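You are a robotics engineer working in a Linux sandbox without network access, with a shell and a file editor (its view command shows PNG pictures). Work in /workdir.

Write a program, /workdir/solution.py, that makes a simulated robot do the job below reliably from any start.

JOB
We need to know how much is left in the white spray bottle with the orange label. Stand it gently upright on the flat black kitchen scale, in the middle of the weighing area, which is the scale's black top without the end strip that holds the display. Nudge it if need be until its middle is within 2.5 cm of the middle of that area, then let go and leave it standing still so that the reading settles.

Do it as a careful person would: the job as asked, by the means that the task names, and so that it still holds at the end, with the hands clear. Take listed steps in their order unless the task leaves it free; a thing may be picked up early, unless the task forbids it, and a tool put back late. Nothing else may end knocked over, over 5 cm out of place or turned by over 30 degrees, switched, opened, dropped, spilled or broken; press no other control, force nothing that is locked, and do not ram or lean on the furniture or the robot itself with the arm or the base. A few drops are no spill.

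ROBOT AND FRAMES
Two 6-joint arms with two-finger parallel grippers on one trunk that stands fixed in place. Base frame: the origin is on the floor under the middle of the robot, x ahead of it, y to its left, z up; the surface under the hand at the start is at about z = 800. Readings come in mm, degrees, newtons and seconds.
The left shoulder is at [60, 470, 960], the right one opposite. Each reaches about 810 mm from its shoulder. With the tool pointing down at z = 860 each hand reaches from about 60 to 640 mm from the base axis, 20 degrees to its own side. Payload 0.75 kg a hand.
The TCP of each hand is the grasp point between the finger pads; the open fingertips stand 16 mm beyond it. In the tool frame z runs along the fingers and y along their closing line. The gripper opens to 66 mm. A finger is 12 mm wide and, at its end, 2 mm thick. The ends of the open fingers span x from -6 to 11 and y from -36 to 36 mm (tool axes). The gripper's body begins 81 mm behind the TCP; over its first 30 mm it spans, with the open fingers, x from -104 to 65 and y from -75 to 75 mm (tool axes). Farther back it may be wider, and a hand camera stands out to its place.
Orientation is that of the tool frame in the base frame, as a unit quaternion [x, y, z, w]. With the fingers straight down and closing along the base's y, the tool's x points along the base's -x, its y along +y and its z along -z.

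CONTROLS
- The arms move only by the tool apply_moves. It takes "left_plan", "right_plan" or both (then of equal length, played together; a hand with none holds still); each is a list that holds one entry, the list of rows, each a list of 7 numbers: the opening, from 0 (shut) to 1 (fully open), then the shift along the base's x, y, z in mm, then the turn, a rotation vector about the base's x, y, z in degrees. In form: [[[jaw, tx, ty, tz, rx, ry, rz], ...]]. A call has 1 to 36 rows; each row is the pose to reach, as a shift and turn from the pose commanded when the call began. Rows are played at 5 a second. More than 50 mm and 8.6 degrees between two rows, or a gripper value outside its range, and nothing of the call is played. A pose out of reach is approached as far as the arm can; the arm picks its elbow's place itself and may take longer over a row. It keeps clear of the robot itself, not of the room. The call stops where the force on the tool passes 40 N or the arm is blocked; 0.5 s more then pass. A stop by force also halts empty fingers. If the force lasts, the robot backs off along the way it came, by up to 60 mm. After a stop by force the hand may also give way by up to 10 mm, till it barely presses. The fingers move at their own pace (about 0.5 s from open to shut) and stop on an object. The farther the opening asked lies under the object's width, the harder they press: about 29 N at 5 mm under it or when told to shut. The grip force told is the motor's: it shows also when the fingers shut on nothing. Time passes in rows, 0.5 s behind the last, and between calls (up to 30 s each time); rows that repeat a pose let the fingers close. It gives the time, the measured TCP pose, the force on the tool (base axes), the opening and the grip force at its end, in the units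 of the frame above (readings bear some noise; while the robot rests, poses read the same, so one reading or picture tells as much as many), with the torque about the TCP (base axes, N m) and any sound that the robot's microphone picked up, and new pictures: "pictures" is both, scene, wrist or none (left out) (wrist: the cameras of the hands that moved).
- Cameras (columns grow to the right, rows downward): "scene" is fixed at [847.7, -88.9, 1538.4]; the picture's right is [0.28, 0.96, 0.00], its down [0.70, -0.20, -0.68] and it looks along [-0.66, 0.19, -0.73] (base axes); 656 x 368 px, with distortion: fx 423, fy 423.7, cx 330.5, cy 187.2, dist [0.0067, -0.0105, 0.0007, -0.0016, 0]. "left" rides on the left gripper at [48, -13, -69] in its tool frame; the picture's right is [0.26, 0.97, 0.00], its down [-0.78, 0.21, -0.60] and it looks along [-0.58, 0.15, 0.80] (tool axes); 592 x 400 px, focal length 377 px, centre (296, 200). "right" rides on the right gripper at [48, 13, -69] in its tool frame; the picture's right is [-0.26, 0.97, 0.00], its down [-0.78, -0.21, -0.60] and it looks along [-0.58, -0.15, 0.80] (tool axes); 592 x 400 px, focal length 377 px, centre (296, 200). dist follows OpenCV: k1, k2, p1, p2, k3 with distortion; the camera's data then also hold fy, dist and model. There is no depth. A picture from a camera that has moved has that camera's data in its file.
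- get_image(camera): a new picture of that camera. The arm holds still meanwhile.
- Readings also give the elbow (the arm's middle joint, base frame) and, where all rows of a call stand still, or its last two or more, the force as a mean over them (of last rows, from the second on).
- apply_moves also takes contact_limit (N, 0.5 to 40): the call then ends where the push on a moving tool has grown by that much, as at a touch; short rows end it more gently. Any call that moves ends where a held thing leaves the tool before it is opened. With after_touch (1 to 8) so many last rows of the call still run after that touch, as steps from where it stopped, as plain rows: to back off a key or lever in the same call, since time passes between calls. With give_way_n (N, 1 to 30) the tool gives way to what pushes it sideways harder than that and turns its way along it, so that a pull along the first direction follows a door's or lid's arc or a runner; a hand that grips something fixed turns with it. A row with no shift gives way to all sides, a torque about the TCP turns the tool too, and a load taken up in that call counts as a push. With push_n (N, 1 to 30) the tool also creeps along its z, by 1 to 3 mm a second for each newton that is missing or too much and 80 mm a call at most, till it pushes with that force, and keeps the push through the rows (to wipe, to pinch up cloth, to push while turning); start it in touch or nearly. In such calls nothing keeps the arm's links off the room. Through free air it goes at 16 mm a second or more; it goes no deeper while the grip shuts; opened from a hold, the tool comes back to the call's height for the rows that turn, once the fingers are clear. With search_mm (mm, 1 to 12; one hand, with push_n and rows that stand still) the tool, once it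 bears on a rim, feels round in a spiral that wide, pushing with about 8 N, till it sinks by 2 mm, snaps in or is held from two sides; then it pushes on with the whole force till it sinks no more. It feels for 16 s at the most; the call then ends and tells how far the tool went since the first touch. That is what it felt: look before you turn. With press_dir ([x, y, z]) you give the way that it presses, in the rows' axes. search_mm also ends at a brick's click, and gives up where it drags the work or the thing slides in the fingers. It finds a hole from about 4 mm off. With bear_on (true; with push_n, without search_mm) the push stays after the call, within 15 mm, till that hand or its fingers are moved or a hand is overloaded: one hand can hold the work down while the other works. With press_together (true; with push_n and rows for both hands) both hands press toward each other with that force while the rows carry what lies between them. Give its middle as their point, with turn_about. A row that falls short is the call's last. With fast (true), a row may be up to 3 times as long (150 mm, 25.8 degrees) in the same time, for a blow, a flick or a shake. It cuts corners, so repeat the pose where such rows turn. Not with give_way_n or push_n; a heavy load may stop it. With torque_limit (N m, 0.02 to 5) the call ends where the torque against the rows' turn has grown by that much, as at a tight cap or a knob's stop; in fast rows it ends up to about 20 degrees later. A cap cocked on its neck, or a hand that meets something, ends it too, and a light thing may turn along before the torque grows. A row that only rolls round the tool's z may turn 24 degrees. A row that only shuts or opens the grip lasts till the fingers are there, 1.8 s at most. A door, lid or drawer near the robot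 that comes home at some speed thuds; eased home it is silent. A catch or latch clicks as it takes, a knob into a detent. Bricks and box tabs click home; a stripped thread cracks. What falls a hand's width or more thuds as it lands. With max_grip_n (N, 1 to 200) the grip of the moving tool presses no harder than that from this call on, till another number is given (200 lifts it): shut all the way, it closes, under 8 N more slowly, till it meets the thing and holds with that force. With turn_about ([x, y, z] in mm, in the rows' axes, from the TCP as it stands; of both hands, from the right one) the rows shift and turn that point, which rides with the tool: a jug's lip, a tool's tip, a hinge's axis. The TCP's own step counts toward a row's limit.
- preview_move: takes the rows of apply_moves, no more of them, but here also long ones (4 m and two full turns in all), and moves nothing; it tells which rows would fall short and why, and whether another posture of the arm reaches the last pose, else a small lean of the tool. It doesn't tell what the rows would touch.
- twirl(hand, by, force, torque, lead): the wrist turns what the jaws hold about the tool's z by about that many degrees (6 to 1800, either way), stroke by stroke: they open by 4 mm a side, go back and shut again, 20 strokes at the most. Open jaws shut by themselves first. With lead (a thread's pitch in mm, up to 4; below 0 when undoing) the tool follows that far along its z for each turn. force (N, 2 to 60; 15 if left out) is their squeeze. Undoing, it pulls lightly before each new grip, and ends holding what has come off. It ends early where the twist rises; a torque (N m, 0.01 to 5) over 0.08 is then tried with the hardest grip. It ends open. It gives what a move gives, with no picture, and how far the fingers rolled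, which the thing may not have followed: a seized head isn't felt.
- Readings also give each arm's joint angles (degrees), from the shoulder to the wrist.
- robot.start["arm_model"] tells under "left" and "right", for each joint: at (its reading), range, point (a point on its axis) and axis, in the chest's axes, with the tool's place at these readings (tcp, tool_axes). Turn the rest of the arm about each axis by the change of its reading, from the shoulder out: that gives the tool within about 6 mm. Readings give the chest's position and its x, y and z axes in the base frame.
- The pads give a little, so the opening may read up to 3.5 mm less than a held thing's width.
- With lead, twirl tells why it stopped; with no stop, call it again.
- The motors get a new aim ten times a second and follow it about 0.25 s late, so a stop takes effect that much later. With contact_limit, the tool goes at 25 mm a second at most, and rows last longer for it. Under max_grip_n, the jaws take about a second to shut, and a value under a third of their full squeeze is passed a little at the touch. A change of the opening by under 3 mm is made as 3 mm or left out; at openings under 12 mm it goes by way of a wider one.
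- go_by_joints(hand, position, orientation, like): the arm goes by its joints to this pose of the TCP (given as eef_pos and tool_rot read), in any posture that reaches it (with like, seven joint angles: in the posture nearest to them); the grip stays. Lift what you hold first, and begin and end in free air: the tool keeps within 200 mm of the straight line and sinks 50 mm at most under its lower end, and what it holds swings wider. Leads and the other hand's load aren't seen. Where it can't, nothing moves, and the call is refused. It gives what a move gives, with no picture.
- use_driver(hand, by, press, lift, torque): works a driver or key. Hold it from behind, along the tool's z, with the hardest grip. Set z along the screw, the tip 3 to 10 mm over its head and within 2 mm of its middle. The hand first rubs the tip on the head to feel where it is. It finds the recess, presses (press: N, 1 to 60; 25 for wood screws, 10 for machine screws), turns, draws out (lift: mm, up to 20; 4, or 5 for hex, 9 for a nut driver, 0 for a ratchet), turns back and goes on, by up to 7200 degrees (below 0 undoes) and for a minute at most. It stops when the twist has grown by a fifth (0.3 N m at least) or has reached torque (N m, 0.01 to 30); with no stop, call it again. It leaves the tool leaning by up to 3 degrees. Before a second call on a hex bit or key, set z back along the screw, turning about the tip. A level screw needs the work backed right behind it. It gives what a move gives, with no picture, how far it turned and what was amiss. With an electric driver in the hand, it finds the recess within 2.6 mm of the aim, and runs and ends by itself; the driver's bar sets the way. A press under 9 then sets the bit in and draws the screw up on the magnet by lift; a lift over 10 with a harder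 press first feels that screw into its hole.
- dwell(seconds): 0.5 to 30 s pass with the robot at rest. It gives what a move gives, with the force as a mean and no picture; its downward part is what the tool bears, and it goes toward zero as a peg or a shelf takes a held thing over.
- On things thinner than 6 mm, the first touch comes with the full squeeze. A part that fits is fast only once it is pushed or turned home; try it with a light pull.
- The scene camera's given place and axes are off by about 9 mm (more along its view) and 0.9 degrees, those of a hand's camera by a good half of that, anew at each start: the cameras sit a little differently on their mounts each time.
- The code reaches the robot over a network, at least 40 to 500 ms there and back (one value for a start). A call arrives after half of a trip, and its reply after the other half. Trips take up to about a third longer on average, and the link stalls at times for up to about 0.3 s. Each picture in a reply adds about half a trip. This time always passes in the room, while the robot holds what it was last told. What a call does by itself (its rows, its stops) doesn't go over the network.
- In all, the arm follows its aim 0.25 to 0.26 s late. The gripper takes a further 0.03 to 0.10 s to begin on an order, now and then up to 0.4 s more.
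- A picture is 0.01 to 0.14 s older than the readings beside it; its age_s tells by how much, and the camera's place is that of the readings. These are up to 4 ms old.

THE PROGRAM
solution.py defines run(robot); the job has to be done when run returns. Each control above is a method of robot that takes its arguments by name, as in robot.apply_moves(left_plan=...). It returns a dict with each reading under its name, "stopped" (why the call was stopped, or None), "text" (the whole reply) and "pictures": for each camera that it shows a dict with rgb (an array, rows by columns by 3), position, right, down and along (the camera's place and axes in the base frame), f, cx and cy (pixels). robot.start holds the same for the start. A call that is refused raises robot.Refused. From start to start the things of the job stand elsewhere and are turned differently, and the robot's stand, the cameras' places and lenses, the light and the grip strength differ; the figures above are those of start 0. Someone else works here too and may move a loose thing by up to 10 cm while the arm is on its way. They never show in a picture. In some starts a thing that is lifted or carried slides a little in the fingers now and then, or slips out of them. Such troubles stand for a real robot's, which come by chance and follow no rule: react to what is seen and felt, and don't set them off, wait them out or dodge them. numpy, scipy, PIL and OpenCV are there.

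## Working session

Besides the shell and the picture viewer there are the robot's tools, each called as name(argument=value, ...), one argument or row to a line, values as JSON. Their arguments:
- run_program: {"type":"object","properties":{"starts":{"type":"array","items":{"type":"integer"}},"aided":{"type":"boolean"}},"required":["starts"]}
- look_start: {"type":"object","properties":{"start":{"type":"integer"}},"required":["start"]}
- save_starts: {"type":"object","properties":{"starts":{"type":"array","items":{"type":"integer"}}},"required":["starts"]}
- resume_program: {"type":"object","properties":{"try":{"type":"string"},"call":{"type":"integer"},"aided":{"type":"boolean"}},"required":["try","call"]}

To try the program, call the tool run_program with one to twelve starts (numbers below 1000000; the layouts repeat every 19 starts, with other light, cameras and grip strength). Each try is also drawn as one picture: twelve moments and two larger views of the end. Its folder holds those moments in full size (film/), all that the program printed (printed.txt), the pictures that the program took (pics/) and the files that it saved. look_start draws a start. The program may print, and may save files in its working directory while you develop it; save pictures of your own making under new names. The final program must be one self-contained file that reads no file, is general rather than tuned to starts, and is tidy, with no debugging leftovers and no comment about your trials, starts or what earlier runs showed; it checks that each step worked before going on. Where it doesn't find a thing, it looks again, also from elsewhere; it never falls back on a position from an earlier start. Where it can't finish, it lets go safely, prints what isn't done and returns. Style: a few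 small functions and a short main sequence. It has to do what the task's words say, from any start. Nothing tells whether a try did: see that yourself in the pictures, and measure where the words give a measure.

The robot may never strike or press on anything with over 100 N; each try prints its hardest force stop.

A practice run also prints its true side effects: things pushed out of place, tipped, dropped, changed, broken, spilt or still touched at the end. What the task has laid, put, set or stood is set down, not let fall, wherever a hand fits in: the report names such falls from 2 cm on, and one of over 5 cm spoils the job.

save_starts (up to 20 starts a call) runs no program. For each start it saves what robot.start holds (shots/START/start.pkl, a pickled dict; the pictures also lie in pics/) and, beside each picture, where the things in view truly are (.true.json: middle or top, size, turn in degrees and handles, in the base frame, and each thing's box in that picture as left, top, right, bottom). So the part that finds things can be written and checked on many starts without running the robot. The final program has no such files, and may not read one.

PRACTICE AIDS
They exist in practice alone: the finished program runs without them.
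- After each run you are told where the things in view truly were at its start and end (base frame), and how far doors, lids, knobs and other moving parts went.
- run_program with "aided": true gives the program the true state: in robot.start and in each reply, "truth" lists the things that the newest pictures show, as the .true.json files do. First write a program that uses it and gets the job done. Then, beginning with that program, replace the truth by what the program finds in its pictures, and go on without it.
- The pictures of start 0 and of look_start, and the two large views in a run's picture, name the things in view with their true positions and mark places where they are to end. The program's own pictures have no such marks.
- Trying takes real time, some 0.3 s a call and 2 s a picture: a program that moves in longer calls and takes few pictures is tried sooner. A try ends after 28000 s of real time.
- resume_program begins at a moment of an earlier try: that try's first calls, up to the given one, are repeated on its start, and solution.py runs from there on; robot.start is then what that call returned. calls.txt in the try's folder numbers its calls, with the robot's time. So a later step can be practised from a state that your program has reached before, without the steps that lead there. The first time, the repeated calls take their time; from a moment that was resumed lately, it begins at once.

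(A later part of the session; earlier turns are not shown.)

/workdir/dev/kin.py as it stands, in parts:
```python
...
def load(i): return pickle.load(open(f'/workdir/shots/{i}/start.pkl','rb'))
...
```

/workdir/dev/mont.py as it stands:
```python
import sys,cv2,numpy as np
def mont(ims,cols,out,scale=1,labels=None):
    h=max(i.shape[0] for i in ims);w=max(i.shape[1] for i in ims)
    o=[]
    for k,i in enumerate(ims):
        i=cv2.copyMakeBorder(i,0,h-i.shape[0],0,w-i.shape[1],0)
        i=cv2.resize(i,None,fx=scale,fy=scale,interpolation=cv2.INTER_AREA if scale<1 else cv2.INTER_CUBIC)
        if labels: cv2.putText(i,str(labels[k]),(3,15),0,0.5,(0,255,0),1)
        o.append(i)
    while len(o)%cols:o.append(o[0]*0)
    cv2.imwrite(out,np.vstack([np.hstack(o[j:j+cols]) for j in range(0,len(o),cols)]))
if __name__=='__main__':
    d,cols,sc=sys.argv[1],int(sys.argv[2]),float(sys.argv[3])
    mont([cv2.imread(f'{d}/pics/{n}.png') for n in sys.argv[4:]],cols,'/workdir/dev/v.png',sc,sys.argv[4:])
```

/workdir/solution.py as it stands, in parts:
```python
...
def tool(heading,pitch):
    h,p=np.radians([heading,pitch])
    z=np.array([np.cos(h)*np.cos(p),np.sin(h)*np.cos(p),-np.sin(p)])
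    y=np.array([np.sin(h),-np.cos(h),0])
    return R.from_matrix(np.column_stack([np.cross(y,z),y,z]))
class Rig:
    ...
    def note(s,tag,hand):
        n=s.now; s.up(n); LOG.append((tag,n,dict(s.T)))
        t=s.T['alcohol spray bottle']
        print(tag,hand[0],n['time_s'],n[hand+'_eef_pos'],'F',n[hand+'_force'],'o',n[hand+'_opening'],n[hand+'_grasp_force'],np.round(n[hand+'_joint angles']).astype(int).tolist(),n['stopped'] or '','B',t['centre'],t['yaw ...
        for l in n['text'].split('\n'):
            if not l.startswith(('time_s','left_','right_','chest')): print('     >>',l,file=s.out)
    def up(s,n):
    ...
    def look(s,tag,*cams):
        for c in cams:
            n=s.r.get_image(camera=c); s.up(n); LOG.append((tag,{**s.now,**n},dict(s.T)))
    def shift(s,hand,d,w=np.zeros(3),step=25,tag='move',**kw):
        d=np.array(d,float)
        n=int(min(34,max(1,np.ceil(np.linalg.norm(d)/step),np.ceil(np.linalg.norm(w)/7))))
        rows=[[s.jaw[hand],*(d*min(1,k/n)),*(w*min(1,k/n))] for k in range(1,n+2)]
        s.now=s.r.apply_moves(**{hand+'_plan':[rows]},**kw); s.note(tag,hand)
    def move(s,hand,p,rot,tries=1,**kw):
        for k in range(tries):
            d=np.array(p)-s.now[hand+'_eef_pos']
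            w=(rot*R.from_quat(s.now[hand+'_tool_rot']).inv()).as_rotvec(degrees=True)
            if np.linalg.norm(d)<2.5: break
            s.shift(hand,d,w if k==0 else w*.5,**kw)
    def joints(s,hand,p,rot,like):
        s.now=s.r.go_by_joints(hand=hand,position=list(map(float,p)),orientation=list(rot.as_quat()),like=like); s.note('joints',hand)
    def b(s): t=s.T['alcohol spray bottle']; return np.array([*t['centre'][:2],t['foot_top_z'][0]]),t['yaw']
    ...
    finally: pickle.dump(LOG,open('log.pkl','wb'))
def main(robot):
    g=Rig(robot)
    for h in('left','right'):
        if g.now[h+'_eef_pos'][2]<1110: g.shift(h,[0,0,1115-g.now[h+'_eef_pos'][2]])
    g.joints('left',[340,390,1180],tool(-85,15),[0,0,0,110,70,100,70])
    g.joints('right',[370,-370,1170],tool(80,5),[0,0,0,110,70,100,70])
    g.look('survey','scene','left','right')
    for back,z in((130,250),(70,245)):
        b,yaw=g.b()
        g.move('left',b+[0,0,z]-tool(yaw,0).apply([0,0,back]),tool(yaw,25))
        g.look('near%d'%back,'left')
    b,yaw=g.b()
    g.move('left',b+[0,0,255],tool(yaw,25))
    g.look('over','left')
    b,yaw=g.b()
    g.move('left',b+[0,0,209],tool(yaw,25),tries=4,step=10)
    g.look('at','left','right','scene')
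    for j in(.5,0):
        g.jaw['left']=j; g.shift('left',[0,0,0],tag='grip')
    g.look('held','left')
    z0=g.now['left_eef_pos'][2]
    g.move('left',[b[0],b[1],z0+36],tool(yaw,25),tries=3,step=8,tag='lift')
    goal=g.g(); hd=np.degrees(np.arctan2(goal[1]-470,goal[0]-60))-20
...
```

run_program(
  starts=[0,1,2],
  aided=true,
)

```text
start 0: the program ran to its end; ended at 47 s after 44 calls; force stops 0; side effects: none; picture: runs/004_start0/film.png
truly, at the start (base frame, mm): alcohol spray bottle middle [330.0, 220.0, 912.0], turned -90.0 degrees; kitchen scale pan top [422.0, -100.0, 818.0], turned -90.0 degrees; alcohol spray bottle trigger middle [330.0, 251.0, 980.0], turned to -0.0 degrees (shut 0.0, open 20.0); kitchen scale middle [404.0, -100.0, 809.0], turned -90.0 degrees; kitchen scale tare button middle [318.0, -155.0, 819.0], slid to -0.0 (shut 0.0, open 2.0); dial middle [374.0, -320.0, 848.0], turned to 0.0 degrees (shut 0.0, open 355.0); kitchen timer middle [374.0, -320.0, 817.0], turned -90.0 degrees; egg middle [582.0, 357.0, 834.0], turned -167.0 degrees
truly, at the end (base frame, mm): alcohol spray bottle middle [434.0, -98.0, 930.0], turned -76.0 degrees; alcohol spray bottle trigger middle [426.0, -68.0, 998.0], turned to -0.0 degrees (shut 0.0, open 20.0); kitchen scale middle [404.0, -100.0, 809.0], turned -90.0 degrees; kitchen scale tare button middle [318.0, -155.0, 819.0], slid to -0.0 (shut 0.0, open 2.0); dial middle [374.0, -320.0, 848.0], turned to 0.0 degrees (shut 0.0, open 355.0); kitchen timer middle [374.0, -320.0, 817.0], turned -90.0 degrees; large foam sheet middle [732.0, 47.0, 807.0], turned -90.0 degrees; brown mushroom middle [758.0, 53.0, 833.0], turned -90.0 degrees
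truly, parts that move: alcohol spray bottle trigger turns from 0 (shut) to 20 (open) degrees: -0 at the start, -0 to -0 on the way, -0 at the end; kitchen scale tare button slides from 0 (shut) to 2 (open) mm: -0 at the start, -0 to -0 on the way, -0 at the end; dial turns from 0 (shut) to 355 (open) degrees: 0 at the start, 0 to 0 on the way, 0 at the end

start 1: the program ran to its end; ended at 36 s after 41 calls; force stops 0; side effects: none; picture: runs/004_start1/film.png
truly, at the start (base frame, mm): alcohol spray bottle middle [426.0, 182.0, 912.0], turned -90.0 degrees; kitchen scale pan top [480.0, -50.0, 818.0], turned -90.0 degrees; alcohol spray bottle trigger middle [426.0, 213.0, 980.0], turned to -0.0 degrees (shut 0.0, open 20.0); kitchen scale tare button middle [376.0, -105.0, 819.0], slid to -0.0 (shut 0.0, open 2.0); kitchen scale middle [462.0, -50.0, 809.0], turned -90.0 degrees; dial middle [432.0, -270.0, 848.0], turned to 0.0 degrees (shut 0.0, open 355.0); kitchen timer middle [432.0, -270.0, 817.0], turned -90.0 degrees
truly, at the end (base frame, mm): alcohol spray bottle middle [494.0, -52.0, 930.0], turned -76.0 degrees; alcohol spray bottle trigger middle [487.0, -23.0, 998.0], turned to -0.0 degrees (shut 0.0, open 20.0); kitchen scale middle [462.0, -50.0, 809.0], turned -90.0 degrees; kitchen scale tare button middle [376.0, -105.0, 819.0], slid to -0.0 (shut 0.0, open 2.0); dial middle [432.0, -270.0, 848.0], turned to 0.0 degrees (shut 0.0, open 355.0); kitchen timer middle [432.0, -270.0, 817.0], turned -90.0 degrees; large foam sheet middle [790.0, 97.0, 807.0], turned -90.0 degrees; brown mushroom middle [816.0, 103.0, 833.0], turned -90.0 degrees
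truly, parts that move: alcohol spray bottle trigger turns from 0 (shut) to 20 (open) degrees: -0 at the start, -0 to -0 on the way, -0 at the end; kitchen scale tare button slides from 0 (shut) to 2 (open) mm: -0 at the start, -0 to -0 on the way, -0 at the end; dial turns from 0 (shut) to 355 (open) degrees: 0 at the start, 0 to 0 on the way, 0 at the end

start 2: the program ran to its end; ended at 50 s after 41 calls; force stops 0; side effects: none; picture: runs/004_start2/film.png
truly, at the start (base frame, mm): alcohol spray bottle middle [358.0, 243.0, 912.0], turned -90.0 degrees; kitchen scale pan top [492.0, -50.0, 818.0], turned -90.0 degrees; alcohol spray bottle trigger middle [358.0, 274.0, 980.0], turned to -0.0 degrees (shut 0.0, open 20.0); kitchen scale tare button middle [388.0, -105.0, 819.0], slid to -0.0 (shut 0.0, open 2.0); kitchen scale middle [474.0, -50.0, 809.0], turned -90.0 degrees; dial middle [444.0, -270.0, 848.0], turned to 0.0 degrees (shut 0.0, open 355.0); kitchen timer middle [444.0, -270.0, 817.0], turned -90.0 degrees; egg middle [653.0, 407.0, 834.0], turned -167.0 degrees
truly, at the end (base frame, mm): alcohol spray bottle middle [496.0, -49.0, 930.0], turned -69.0 degrees; kitchen scale pan top [492.0, -50.0, 818.0], turned -90.0 degrees; alcohol spray bottle trigger middle [485.0, -20.0, 998.0], turned to -0.0 degrees (shut 0.0, open 20.0); kitchen scale middle [474.0, -50.0, 809.0], turned -90.0 degrees; kitchen scale tare button middle [388.0, -105.0, 819.0], slid to -0.0 (shut 0.0, open 2.0); dial middle [444.0, -270.0, 848.0], turned to 0.0 degrees (shut 0.0, open 355.0); kitchen timer middle [444.0, -270.0, 817.0], turned -90.0 degrees; large foam sheet middle [803.0, 97.0, 807.0], turned -90.0 degrees; brown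 mushroom middle [829.0, 103.0, 833.0], turned -90.0 degrees
truly, parts that move: alcohol spray bottle trigger turns from 0 (shut) to 20 (open) degrees: -0 at the start, -0 to -0 on the way, -0 at the end; kitchen scale tare button slides from 0 (shut) to 2 (open) mm: -0 at the start, -0 to -0 on the way, -0 at the end; dial turns from 0 (shut) to 355 (open) degrees: 0 at the start, 0 to 0 on the way, 0 at the end
```

```bash
cd /workdir; cat runs/004_start0/long.txt | sed 's/\.0//g; s/, / /g' | cut -c1-170; grep -v '^move\|^joints' runs/004_start2/long.txt | sed 's/\.0//g; s/, / /g'| cut -c1-170
```

```text
start l 0 [316 159.7 1036.6] F [0 -0.3 -0.4] o 66 0.1 [50 9 0 83 0 89 50]  B [330 220 912] -90 0 800
move l 1.6 [316.1 159.9 1117.3] F [-12.2 16.4 -14.8] o 66 0.2 [50 10 0 66 0 104 50]  B [330 220 912] -90 0 800
     >> left joints allow a turn about the tool's z of: [220 -120]
move r 3 [348 -62.6 1102] F [-8.5 -12.5 -7.3] o 66 0 [55 41 0 18 0 121 54]  B [330 220 912] -90 0 800
     >> right hand out of reach approached as far as the arm can: row 4 (row 4: the arm is stretched; short by 18 mm and 0 degrees)
     >> right joints allow a turn about the tool's z of: [120 -230]
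joints l 5.3 [345.4 391.4 1172.3] F [12.9 4.4 4.8] o 66 0.1 [-23 -12 0 110 72 105 78]  B [330 220 912] -90 0 800
joints r 8.1 [374 -371.2 1162] F [11.6 -4.9 1.9] o 66 0.1 [-19 -9 0 116 82 98 74]  B [330 220 912] -90 0 800
move l 10.8 [325.7 350.1 1057.9] F [1.2 2.9 6] o 66 0 [-13 -12 0 126 62 90 61]  B [330 220 912] -90 0 800
     >> left joints allow a turn about the tool's z of: [230 -110]
move l 12.4 [328.7 290.2 1044.4] F [1.9 2.7 5.7] o 66 0.1 [0 -11 0 128 67 79 65]  B [330 220 912] -90 0 800
     >> left joints allow a turn about the tool's z of: [240 -110]
move l 14.1 [327.5 221.8 1050.3] F [-12.5 6.1 -3] o 66 0.1 [14 -10 0 126 72 68 72]  B [330 220 912] -90 0 800
     >> left joints allow a turn about the tool's z of: [240 -100]
move l 16.1 [333.5 217.9 1012.9] F [3.9 1.6 6.3] o 66 0.1 [14 -5 0 129 76 65 61]  B [330 220 912] -90 0 800
     >> left joints allow a turn about the tool's z of: [230 -110]
move l 17.1 [330.1 218.6 1008.5] F [2.3 -2.6 5.7] o 66 0 [15 -5 0 130 76 64 61]  B [330 220 912] -90 0 800
     >> left joints allow a turn about the tool's z of: [230 -110]
grip l 19 [329.5 218.7 1008] F [0.5 -2.1 5.6] o 33.1 0.6 [15 -5 0 130 76 65 61]  B [333 221 913] -90 2 800
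     >> left joints allow a turn about the tool's z of: [230 -110]
grip l 20.2 [329.2 218.6 1007.7] F [1.6 -0.5 4.4] o 24.2 29.2 [15 -5 0 130 76 65 62]  B [336 221 913] -89 2 800
     >> left joints allow a turn about the tool's z of: [230 -110]
lift l 22.3 [328.5 220.9 1024.8] F [0.3 -2.9 -17.2] o 23.8 28.4 [14 -7 0 127 72 66 69]  B [335 223 931] -89 2 817
     >> left joints allow a turn about the tool's z of: [240 -100]
lift l 23.7 [330.9 219.9 1043.5] F [-0.8 -2.2 -15.9] o 23.8 28.8 [14 -9 0 125 72 67 71]  B [339 221 950] -89 1 837
     >> left joints allow a turn about the tool's z of: [240 -100]
carry l 29.2 [422.7 -98.8 1040.5] F [-15.7 20.4 -7.3] o 23.8 28.8 [51 33 0 67 55 29 114]  B [433 -92 943] -78 1 830
     >> left joints allow a turn about the tool's z of: [290 -60]
carry l 30.2 [423.6 -100 1044.4] F [-17.8 20 -8.3] o 23.8 29.2 [51 33 0 67 55 29 116]  B [432 -94 947] -77 1 834
     >> left joints allow a turn about the tool's z of: [290 -60]
down l 32.1 [423.5 -100.8 1042.4] F [-8 10.7 -2.1] o 23.8 28.8 [51 33 0 67 55 29 115]  B [432 -95 945] -77 1 832
     >> left joints allow a turn about the tool's z of: [290 -60]
down l 33.3 [423.5 -101.8 1043] F [4.2 -2.8 1.3] o 23.8 28.9 [51 33 0 67 56 29 114]  B [433 -97 946] -77 0 833
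     >> left joints allow a turn about the tool's z of: [290 -60]
down l 34.5 [423.4 -101.7 1039.5] F [4.5 -1.6 2.4] o 23.8 28.9 [51 33 0 67 57 28 113]  B [433 -97 942] -77 0 830
     >> left joints allow a turn about the tool's z of: [290 -60]
down l 35.8 [423.1 -101.6 1036] F [2.9 -2.1 1] o 23.8 28.8 [51 33 0 68 58 28 112]  B [433 -96 939] -77 0 826
     >> left joints allow a turn about the tool's z of: [280 -60]
down l 37 [422.8 -101.9 1032] F [3.9 -2.1 1.8] o 23.8 28.8 [51 34 0 68 60 28 110]  B [433 -97 935] -77 0 822
     >> left joints allow a turn about the tool's z of: [280 -60]
down l 38.3 [422.6 -101.4 1028.5] F [2.3 -1.8 2.6] o 23.8 28.9 [51 34 0 69 61 27 109]  B [433 -96 931] -77 0 818
     >> left joints allow a turn about the tool's z of: [280 -60]
down l 39.5 [423.1 -101.8 1028.1] F [2.8 -1.3 3.6] o 23.8 28.8 [51 34 0 69 62 27 108]  B [434 -97 931] -77 0 818
     >> left joints allow a turn about the tool's z of: [280 -60]
down l 40.8 [423.2 -102.3 1027.9] F [8.2 -7.6 6.1] o 23.8 29.1 [51 34 0 70 64 26 106]  B [434 -97 931] -76 0 818
     >> left joints allow a turn about the tool's z of: [280 -70]
open l 43.3 [423.2 -102.4 1028.1] F [-1.3 1.6 0.9] o 29.8 0 [51 34 0 69 63 27 106]  B [434 -98 930] -76 0 818
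     >> left joints allow a turn about the tool's z of: [280 -60]
open l 44.5 [423.1 -102.2 1027.7] F [-7.4 7.2 -2.3] o 65.8 0 [51 34 0 69 63 27 107]  B [434 -98 930] -76 0 818
     >> left joints allow a turn about the tool's z of: [280 -60]
move l 46.8 [409.7 -38.2 1048.8] F [13.3 -16.9 -1.1] o 65.8 0 [47 22 0 85 67 29 102]  B [434 -98 930] -76 0 818
     >> left joints allow a turn about the tool's z of: [270 -70]
start l 0 [340.1 244.1 1086.6] F [-0.3 0.2 0.2] o 65.9 0.1 [39 1 0 84 0 96 39]  B [358 243 912] -90 0 800
     >> left joints allow a turn about the tool's z of: [210 -130]
     >> right joints allow a turn about the tool's z of: [110 -230]
     >> left joints allow a turn about the tool's z of: [230 -110]
     >> left joints allow a turn about the tool's z of: [230 -110]
     >> left joints allow a turn about the tool's z of: [240 -100]
     >> left joints allow a turn about the tool's z of: [230 -110]
     >> left joints allow a turn about the tool's z of: [230 -110]
grip l 21.7 [358.6 242.3 1008.4] F [-0.8 -0.2 6] o 33 0.1 [9 -1 0 125 74 69 60]  B [360 243 913] -90 1 800
     >> left joints allow a turn about the tool's z of: [230 -110]
grip l 23.2 [358.6 242.4 1008.2] F [-1.2 0.1 5.8] o 23.9 33.2 [9 -1 0 126 74 69 60]  B [363 243 913] -90 2 800
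     >> left joints allow a turn about the tool's z of: [230 -110]
lift l 25.6 [358.3 244.1 1022.5] F [0.3 -2.5 -16] o 23.8 32.9 [9 -2 0 123 70 71 67]  B [358 246 923] -88 4 808
     >> left joints allow a turn about the tool's z of: [240 -100]
lift l 27.2 [360.3 243.6 1044] F [2.5 0.4 -16.4] o 23.7 32.9 [9 -4 0 121 70 72 70]  B [361 245 944] -88 3 830
     >> left joints allow a turn about the tool's z of: [240 -100]
carry l 32.6 [489.1 -49.3 1044.1] F [-18.1 17.9 -6.5] o 23.7 33.3 [44 33 0 67 52 30 117]  B [494 -40 936] -70 3 821
     >> left joints allow a turn about the tool's z of: [290 -60]
carry l 33.8 [491.6 -51.8 1044.2] F [-18.3 15.7 -5.5] o 23.7 33.1 [44 33 0 66 53 30 117]  B [496 -44 936] -69 3 821
     >> left joints allow a turn about the tool's z of: [290 -60]
down l 36.7 [492.9 -52.9 1046.2] F [1 -0.5 1.5] o 23.7 32.6 [44 33 0 66 54 29 116]  B [497 -47 938] -69 2 824
     >> left joints allow a turn about the tool's z of: [290 -60]
down l 38.2 [492.7 -52.7 1042.9] F [2.6 -2.7 1.9] o 23.7 33.4 [44 33 0 66 55 29 115]  B [498 -47 935] -69 2 821
     >> left joints allow a turn about the tool's z of: [290 -60]
down l 39.6 [492.3 -52.7 1039.5] F [0.1 -0.2 2] o 23.7 32.8 [44 34 0 67 57 28 113]  B [497 -47 931] -69 2 817
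     >> left joints allow a turn about the tool's z of: [290 -60]
down l 41 [492.8 -52.8 1038.8] F [5.6 -4.8 5] o 23.7 33.1 [44 34 0 67 58 28 112]  B [498 -48 931] -69 2 817
     >> left joints allow a turn about the tool's z of: [280 -60]
down l 42.5 [493.3 -52.8 1038.7] F [4.8 -4.1 5.6] o 23.7 32.6 [44 34 0 68 59 28 111]  B [499 -48 931] -69 2 818
     >> left joints allow a turn about the tool's z of: [280 -60]
open l 44.5 [493.1 -53.5 1039.6] F [1 -2.6 3] o 29.8 0.1 [44 34 0 68 60 27 110]  B [497 -48 931] -69 1 818
     >> left joints allow a turn about the tool's z of: [280 -60]
open l 46 [493.2 -53.1 1038.7] F [-5.5 3.3 1.1] o 65.8 0.1 [44 34 0 68 60 28 110]  B [496 -49 930] -69 0 818
     >> left joints allow a turn about the tool's z of: [280 -60]
     >> left joints allow a turn about the tool's z of: [280 -70]
```

```bash
cd /workdir; cat > dev/show.py <<'E'
import sys,pickle
from mont import mont
L=pickle.load(open(sys.argv[1]+'/log.pkl','rb'))
ims=[];lab=[]
for tag,n,T in L:
    if len(sys.argv)>2 and tag not in sys.argv[2:]: continue
    if tag=='start': continue
    for c,p in (n.get('pictures') or {}).items(): ims.append(p['rgb'][:,:,::-1].copy());lab.append(f'{tag} {c}')
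mont(ims,4,'/workdir/dev/v.png',.6,lab)
E
python3 dev/show.py runs/004_start1
```

```text
(no output)
```

View /workdir/dev/v.png

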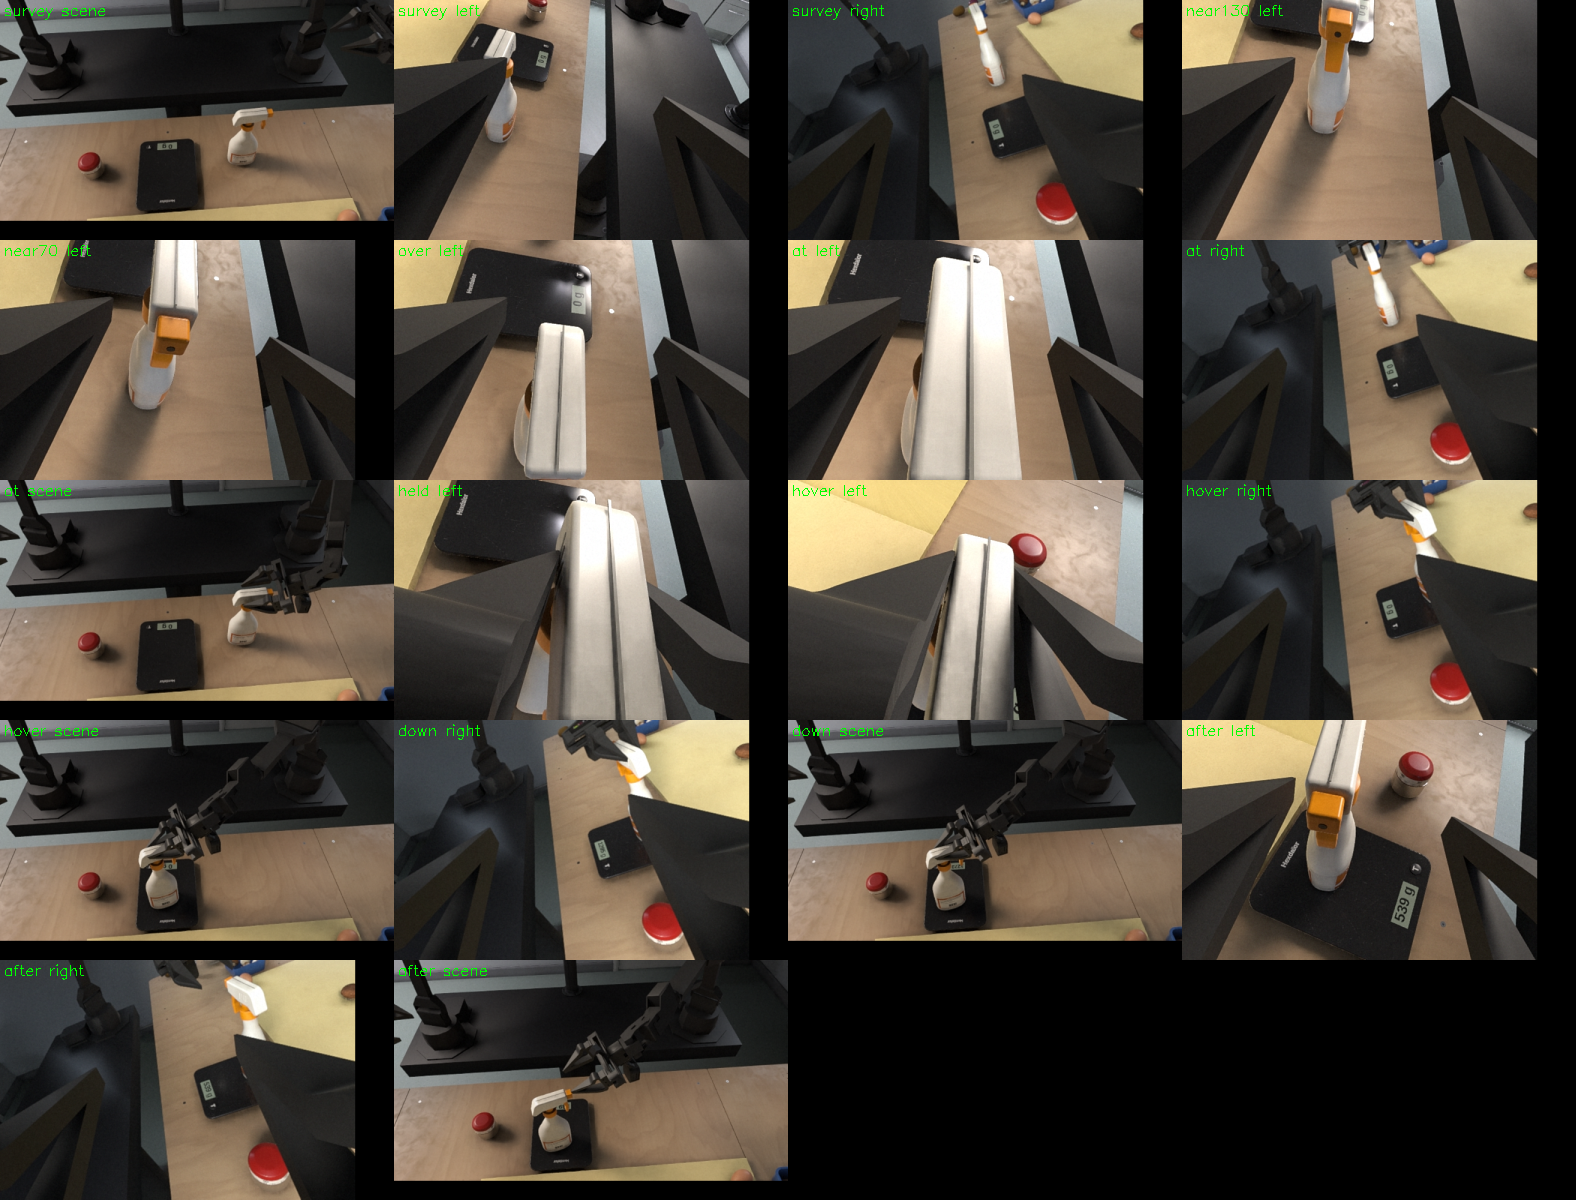

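```bash
cd /workdir; cp solution.py dev/aided1.py; python3 - <<'E'
s=open('/workdir/dev/aided1.py').read()
s=s.replace("if not l.startswith(('time_s','left_','right_','chest'))","if not l.startswith(('time_s','left_','right_','chest')) and 'joints allow' not in l")
open('/workdir/dev/aided1.py','w').write(s)
head=s[:s.index('def main')]
open('/workdir/dev/rig.py','w').write(head)
open('/workdir/solution.py','w').write(head+'''
def main(robot):
    g=Rig(robot)
    for h in('left','right'):
        if g.now[h+'_eef_pos'][2]<1110: g.shift(h,[0,0,1115-g.now[h+'_eef_pos'][2]])
    g.joints('right',[370,-370,1170],tool(80,5),[0,0,0,110,70,100,70])
    b,yaw=g.b()
    dn=lambda h,p: tool(h,p)*R.from_euler('z',180,degrees=True)
    for hd,pt,back,z in [(0,70,190,280),(0,36,190,120),(0,36,80,180),(0,36,100,60),(-40,36,170,120),(-75,36,160,120),(-90,36,150,130),(-90,36,110,190),(-90,60,110,270)]:
        g.move('left',b+[0,0,z]-tool(hd,0).apply([0,0,back]),dn(hd-9,pt),tries=2)
        g.look('side','left')
    goal=g.g()
    g.move('right',goal+[-20,-150,300],tool(80,25)); g.look('scale','right')
    g.move('right',goal+[-20,-60,270],tool(80,40)); g.look('scale','right')
''')
E
grep -v '>>' runs/004_start1/long.txt | grep 'grip\|lift\|carry' | sed 's/\.0//g; s/, / /g'| cut -c1-170
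```

```text
grip l 16.3 [425.6 181.3 1007.5] F [-3.2 0.4 3] o 33.1 0.7 [16 12 0 108 75 64 67]  B [423 182 913] -91 1 800
grip l 17.4 [425.7 181.3 1007.6] F [2.3 -1.1 5] o 24.1 33.2 [16 12 0 108 75 64 67]  B [421 182 913] -92 2 800
lift l 19.3 [427.4 181.8 1024.6] F [-0.1 -1.1 -5.1] o 23.8 32.8 [16 11 0 105 72 66 74]  B [419 186 913] -95 1 800
lift l 20.6 [427.3 182.7 1036] F [2.5 -1.3 -14.5] o 23.8 33.7 [16 10 0 104 70 67 76]  B [420 188 923] -95 1 810
lift l 21.6 [426.7 182.3 1042.8] F [6.6 -3.1 -13.1] o 23.8 33.4 [16 9 0 104 71 67 76]  B [421 186 930] -95 0 818
carry l 25.6 [474.5 -48.9 1053.2] F [-15.5 16.3 -6] o 23.8 33 [45 30 0 70 55 29 115]  B [477 -45 940] -76 6 825
carry l 26.5 [478.6 -51.8 1045.3] F [-11.2 9.4 -3.1] o 23.8 32.9 [44 31 0 70 57 29 113]  B [479 -49 932] -76 5 817
carry l 27.5 [480.4 -50.8 1045.7] F [-1.5 3.6 -0.6] o 23.8 33.6 [44 31 0 69 58 28 113]  B [480 -49 932] -75 4 818
```

run_program(
  starts=[12],
  aided=true,
)

```text
start 12: the program ran to its end; ended at 31 s after 34 calls; force stops 0; side effects: none; picture: runs/005_start12/film.png
truly, at the start (base frame, mm): alcohol spray bottle middle [482.0, 152.0, 912.0], turned -90.0 degrees; kitchen scale pan top [443.0, -100.0, 818.0], turned -90.0 degrees; alcohol spray bottle trigger middle [482.0, 183.0, 980.0], turned to -0.0 degrees (shut 0.0, open 20.0); kitchen scale tare button middle [339.0, -155.0, 819.0], slid to -0.0 (shut 0.0, open 2.0); kitchen scale middle [425.0, -100.0, 809.0], turned -90.0 degrees; dial middle [395.0, -320.0, 848.0], turned to 0.0 degrees (shut 0.0, open 355.0); kitchen timer middle [395.0, -320.0, 817.0], turned -90.0 degrees; egg middle [604.0, 357.0, 834.0], turned -167.0 degrees
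truly, at the end (base frame, mm): alcohol spray bottle middle [482.0, 152.0, 912.0], turned -90.0 degrees; kitchen scale pan top [443.0, -100.0, 818.0], turned -90.0 degrees; alcohol spray bottle trigger middle [482.0, 183.0, 980.0], turned to -0.0 degrees (shut 0.0, open 20.0); kitchen scale tare button middle [339.0, -155.0, 819.0], slid to -0.0 (shut 0.0, open 2.0); kitchen scale middle [425.0, -100.0, 809.0], turned -90.0 degrees; egg middle [604.0, 357.0, 834.0], turned -167.0 degrees; dial middle [395.0, -320.0, 848.0], turned to 0.0 degrees (shut 0.0, open 355.0); kitchen timer middle [395.0, -320.0, 817.0], turned -90.0 degrees; small brown mushroom middle [630.0, 474.0, 821.0], turned -50.0 degrees; small brown mushroom middle [660.0, 510.0, 820.0], turned 42.0 degrees; mushroom punnet middle [655.0, 535.0, 825.0], turned -90.0 degrees; white mushroom middle [697.0, 505.0, 818.0], turned -132.0 degrees; large foam sheet middle [754.0, 47.0, 807.0], turned -90.0 degrees
truly, parts that move: alcohol spray bottle trigger turns from 0 (shut) to 20 (open) degrees: -0 at the start, -0 to -0 on the way, -0 at the end; kitchen scale tare button slides from 0 (shut) to 2 (open) mm: -0 at the start, -0 to -0 on the way, -0 at the end; dial turns from 0 (shut) to 355 (open) degrees: 0 at the start, 0 to 0 on the way, 0 at the end
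```

```bash
cd /workdir; python3 dev/show.py runs/005_start12
```

```text
(no output)
```

View /workdir/dev/v.png

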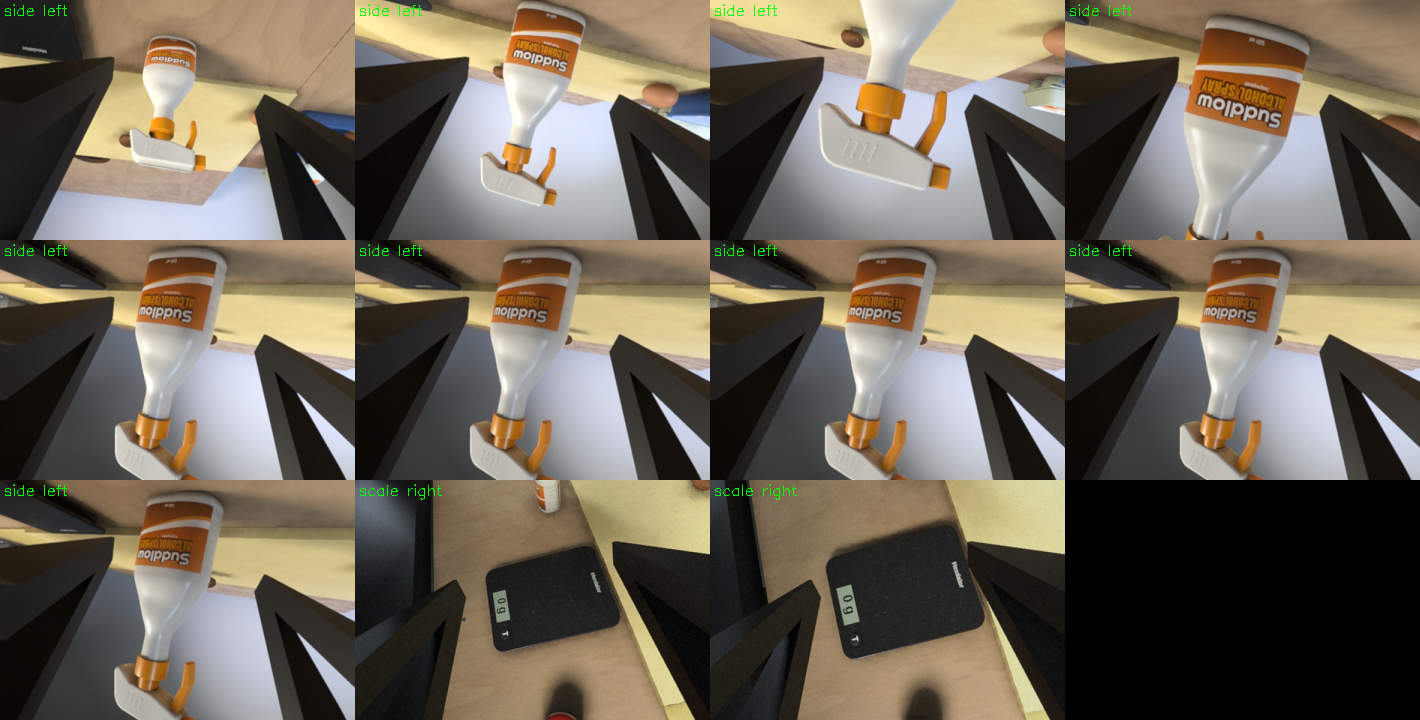

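```bash
cd /workdir; grep '>>' runs/005_start12/long.txt | cut -c1-200 | head -5; cd dev; cat > rect.py <<'E'
from kin import *
import cv2
from mont import mont
L=pickle.load(open('../runs/005_start12/log.pkl','rb'))
side=[n['pictures']['left'] for t,n,T in L if t=='side']; sc=[n['pictures']['right'] for t,n,T in L if t=='scale']
def proj(p,X):
    c=(X-p['position'])@np.array([p['right'],p['down'],p['along']]).T
    return c[...,:2]/c[...,2:]*p['f']+[p['cx'],p['cy']]
def rect(p,o,u,v,ur,vr,s):
    U,V=np.meshgrid(np.arange(*ur,1/s),np.arange(vr[1],vr[0],-1/s))
    uv=proj(p,np.array(o)+U[...,None]*u+V[...,None]*v).astype(np.float32)
    im=cv2.remap(p['rgb'][:,:,::-1],uv[...,0],uv[...,1],cv2.INTER_CUBIC)
    ov=im.copy()
    for a in range(ur[0],ur[1],10):
        x=int((a-ur[0])*s);cv2.line(ov,(x,0),(x,9999),(255,0,0),1);
        if a%20==0:cv2.putText(im,str(a),(x-8,12),0,.4,(0,0,255),1)
    for a in range(vr[0],vr[1],10):
        y=int((vr[1]-a)*s);cv2.line(ov,(0,y),(9999,y),(255,0,0),1);cv2.putText(im,str(a),(0,y),0,.4,(0,0,255),1)
    return cv2.addWeighted(im,.75,ov,.25,0)
a=rect(side[1],[482,152,800],[0,1,0],[0,0,1],(-60,70),(-20,240),4)
b=rect(side[2],[482,152,800],[0,1,0],[0,0,1],(-60,70),(-20,240),4)
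c=rect(sc[1],[425,-100,818],[0,-1,0],[1,0,0],(-110,110),(-140,140),3.5)
cv2.imwrite('v.png',np.hstack([a,b,cv2.copyMakeBorder(c,0,a.shape[0]-c.shape[0],0,0,0)]))
E
python3 rect.py
```

```text
     >> left hand out of reach, approached as far as the arm can: row 5 (row 5: joint 6 at its end (1 is at the shoulder); short by 17.0 mm and 5.0 degrees)
     >> left hand out of reach, approached as far as the arm can: row 1 (row 1: joint 4, 6 at its end (1 is at the shoulder); short by 18.0 mm and 3.0 degrees)
     >> left hand out of reach, approached as far as the arm can: row 1 (row 1: joint 4, 6 at its end (1 is at the shoulder); short by 16.0 mm and 6.0 degrees)
     >> left hand out of reach, approached as far as the arm can: row 1 (row 1: joint 4, 6 at its end (1 is at the shoulder); short by 23.0 mm and 5.0 degrees)
     >> left hand out of reach, approached as far as the arm can: row 1 (row 1: joint 4, 6 at its end (1 is at the shoulder); short by 16.0 mm and 7.0 degrees)
```

View /workdir/dev/v.png

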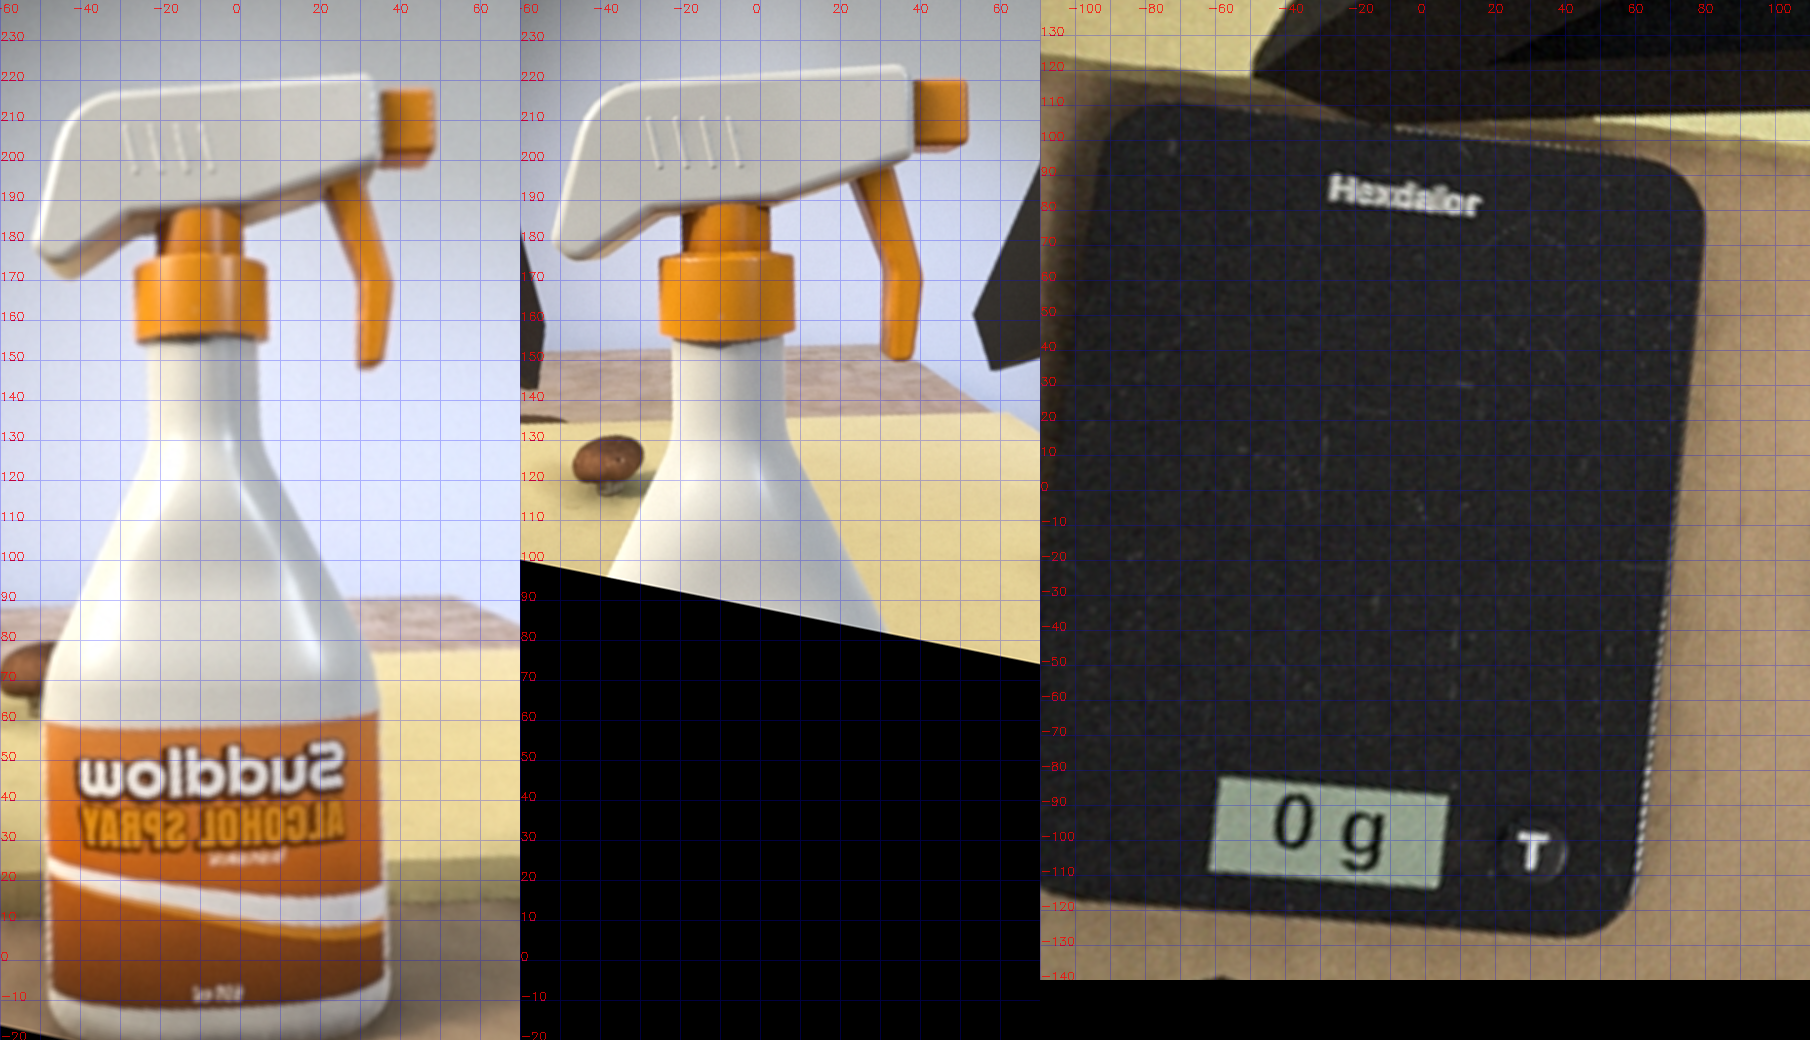

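```bash
cd /workdir; cat > dev/main2.py <<'E'
GZ,GU,PITCH=168,2,20
def aim(hand,target,heading,pitch,dist):
    r=tool(heading,pitch)
    return np.array(target)-dist*r.apply([-.58,.15 if hand=='left' else -.15,.8]),r
def main(robot):
    g=Rig(robot)
    def B():
        b,yaw=g.b(); return b+tool(yaw,0).apply([0,0,8]),yaw
    for h in('left','right'):
        if g.now[h+'_eef_pos'][2]<1110: g.shift(h,[0,0,1115-g.now[h+'_eef_pos'][2]])
    g.joints('left',*aim('left',[400,100,880],-70,10,400),[0,0,0,110,70,100,70])
    g.joints('right',*aim('right',[400,-100,880],70,10,400),[0,0,0,110,70,100,70])
    g.look('survey','scene','left','right')
    goal=g.g()
    g.move('right',*aim('right',goal+[0,0,70],np.degrees(np.arctan2(goal[1]+470,goal[0]-60))+30,5,330))
    g.look('watch','right')
    for tag,z,p,d in(('far',140,12,220),('near',185,20,110)):
        b,yaw=B()
        g.move('left',*aim('left',b+[0,0,z],yaw,p,d))
        g.look(tag,'left')
    b,yaw=B()
    g.move('left',b+[0,0,215]-tool(yaw,0).apply([0,0,60]),tool(yaw,PITCH),step=15)
    g.look('over','left')
    b,yaw=B()
    g.move('left',b+[0,0,GZ]-tool(yaw,0).apply([0,0,GU]),tool(yaw,PITCH),tries=4,step=10)
    g.look('at','left','right')
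    for j in(.6,0):
        g.jaw['left']=j; g.shift('left',[0,0,0],tag='grip')
    g.look('held','left')
    p0=np.array(g.now['left_eef_pos'])
    g.move('left',p0+[0,0,42],tool(yaw,PITCH),tries=3,step=8,tag='lift')
    g.look('lifted','left','right')
    goal=g.g(); hd=np.degrees(np.arctan2(goal[1]-470,goal[0]-60))-20
    if g.now['left_opening']>5:
        g.move('left',[goal[0],goal[1],p0[2]+42],tool(hd,PITCH),tries=3,step=15,tag='carry')
    g.look('hover','left','right','scene')
    if g.now['left_opening']>5:
        k=0
        for _ in range(14):
            g.shift('left',[0,0,-4],step=2,tag='down')
            k+=g.b()[0][2]<=818
            if k>=3: break
    g.look('down','right','scene')
    for j in(.6,1):
        g.jaw['left']=j; g.shift('left',[0,0,0],tag='open')
    g.shift('left',np.array([0,0,50])-tool(hd,0).apply([0,0,75]),step=12)
    b,yaw=B()
    g.move('left',*aim('left',b+[0,0,110],hd,20,230))
    g.look('after','left','right','scene')
E
cat dev/rig.py dev/main2.py > solution.py
cat > dev/summ.py <<'E'
import sys,pickle,glob,numpy as np
for d in sorted(glob.glob(f'/workdir/runs/{sys.argv[1]}_*'),key=lambda s:int(s.split('start')[1])):
    L=pickle.load(open(d+'/log.pkl','rb'))
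    o=[];last=None
    for tag,n,T in L:
        b=T['alcohol spray bottle'];s=T['kitchen scale']
        cur=np.r_[b['centre'][:2],b['yaw'],s['centre'][:2],s['yaw']]
        if last is not None and tag not in('lift','carry','down','hover','lifted') and abs(cur-last).max()>12: o.append(f'[MOVED at {tag} {n["time_s"]}: {cur-last}]')
        last=cur
        if tag in('held','lift','carry') or tag=='open':
            o.append(f"{tag[0]}:{n['left_eef_pos'][2]-b['foot_top_z'][0]:.0f}/{n['left_opening']:.0f}/t{b['tilt']}")
        if n['stopped']: o.append('STOP '+n['stopped'][:60])
    print(d.split('start')[1],*o,'END',np.array(b['centre'][:2])-T['kitchen scale pan']['top'][:2],b['tilt'])
E
```

```text
(no output)
```

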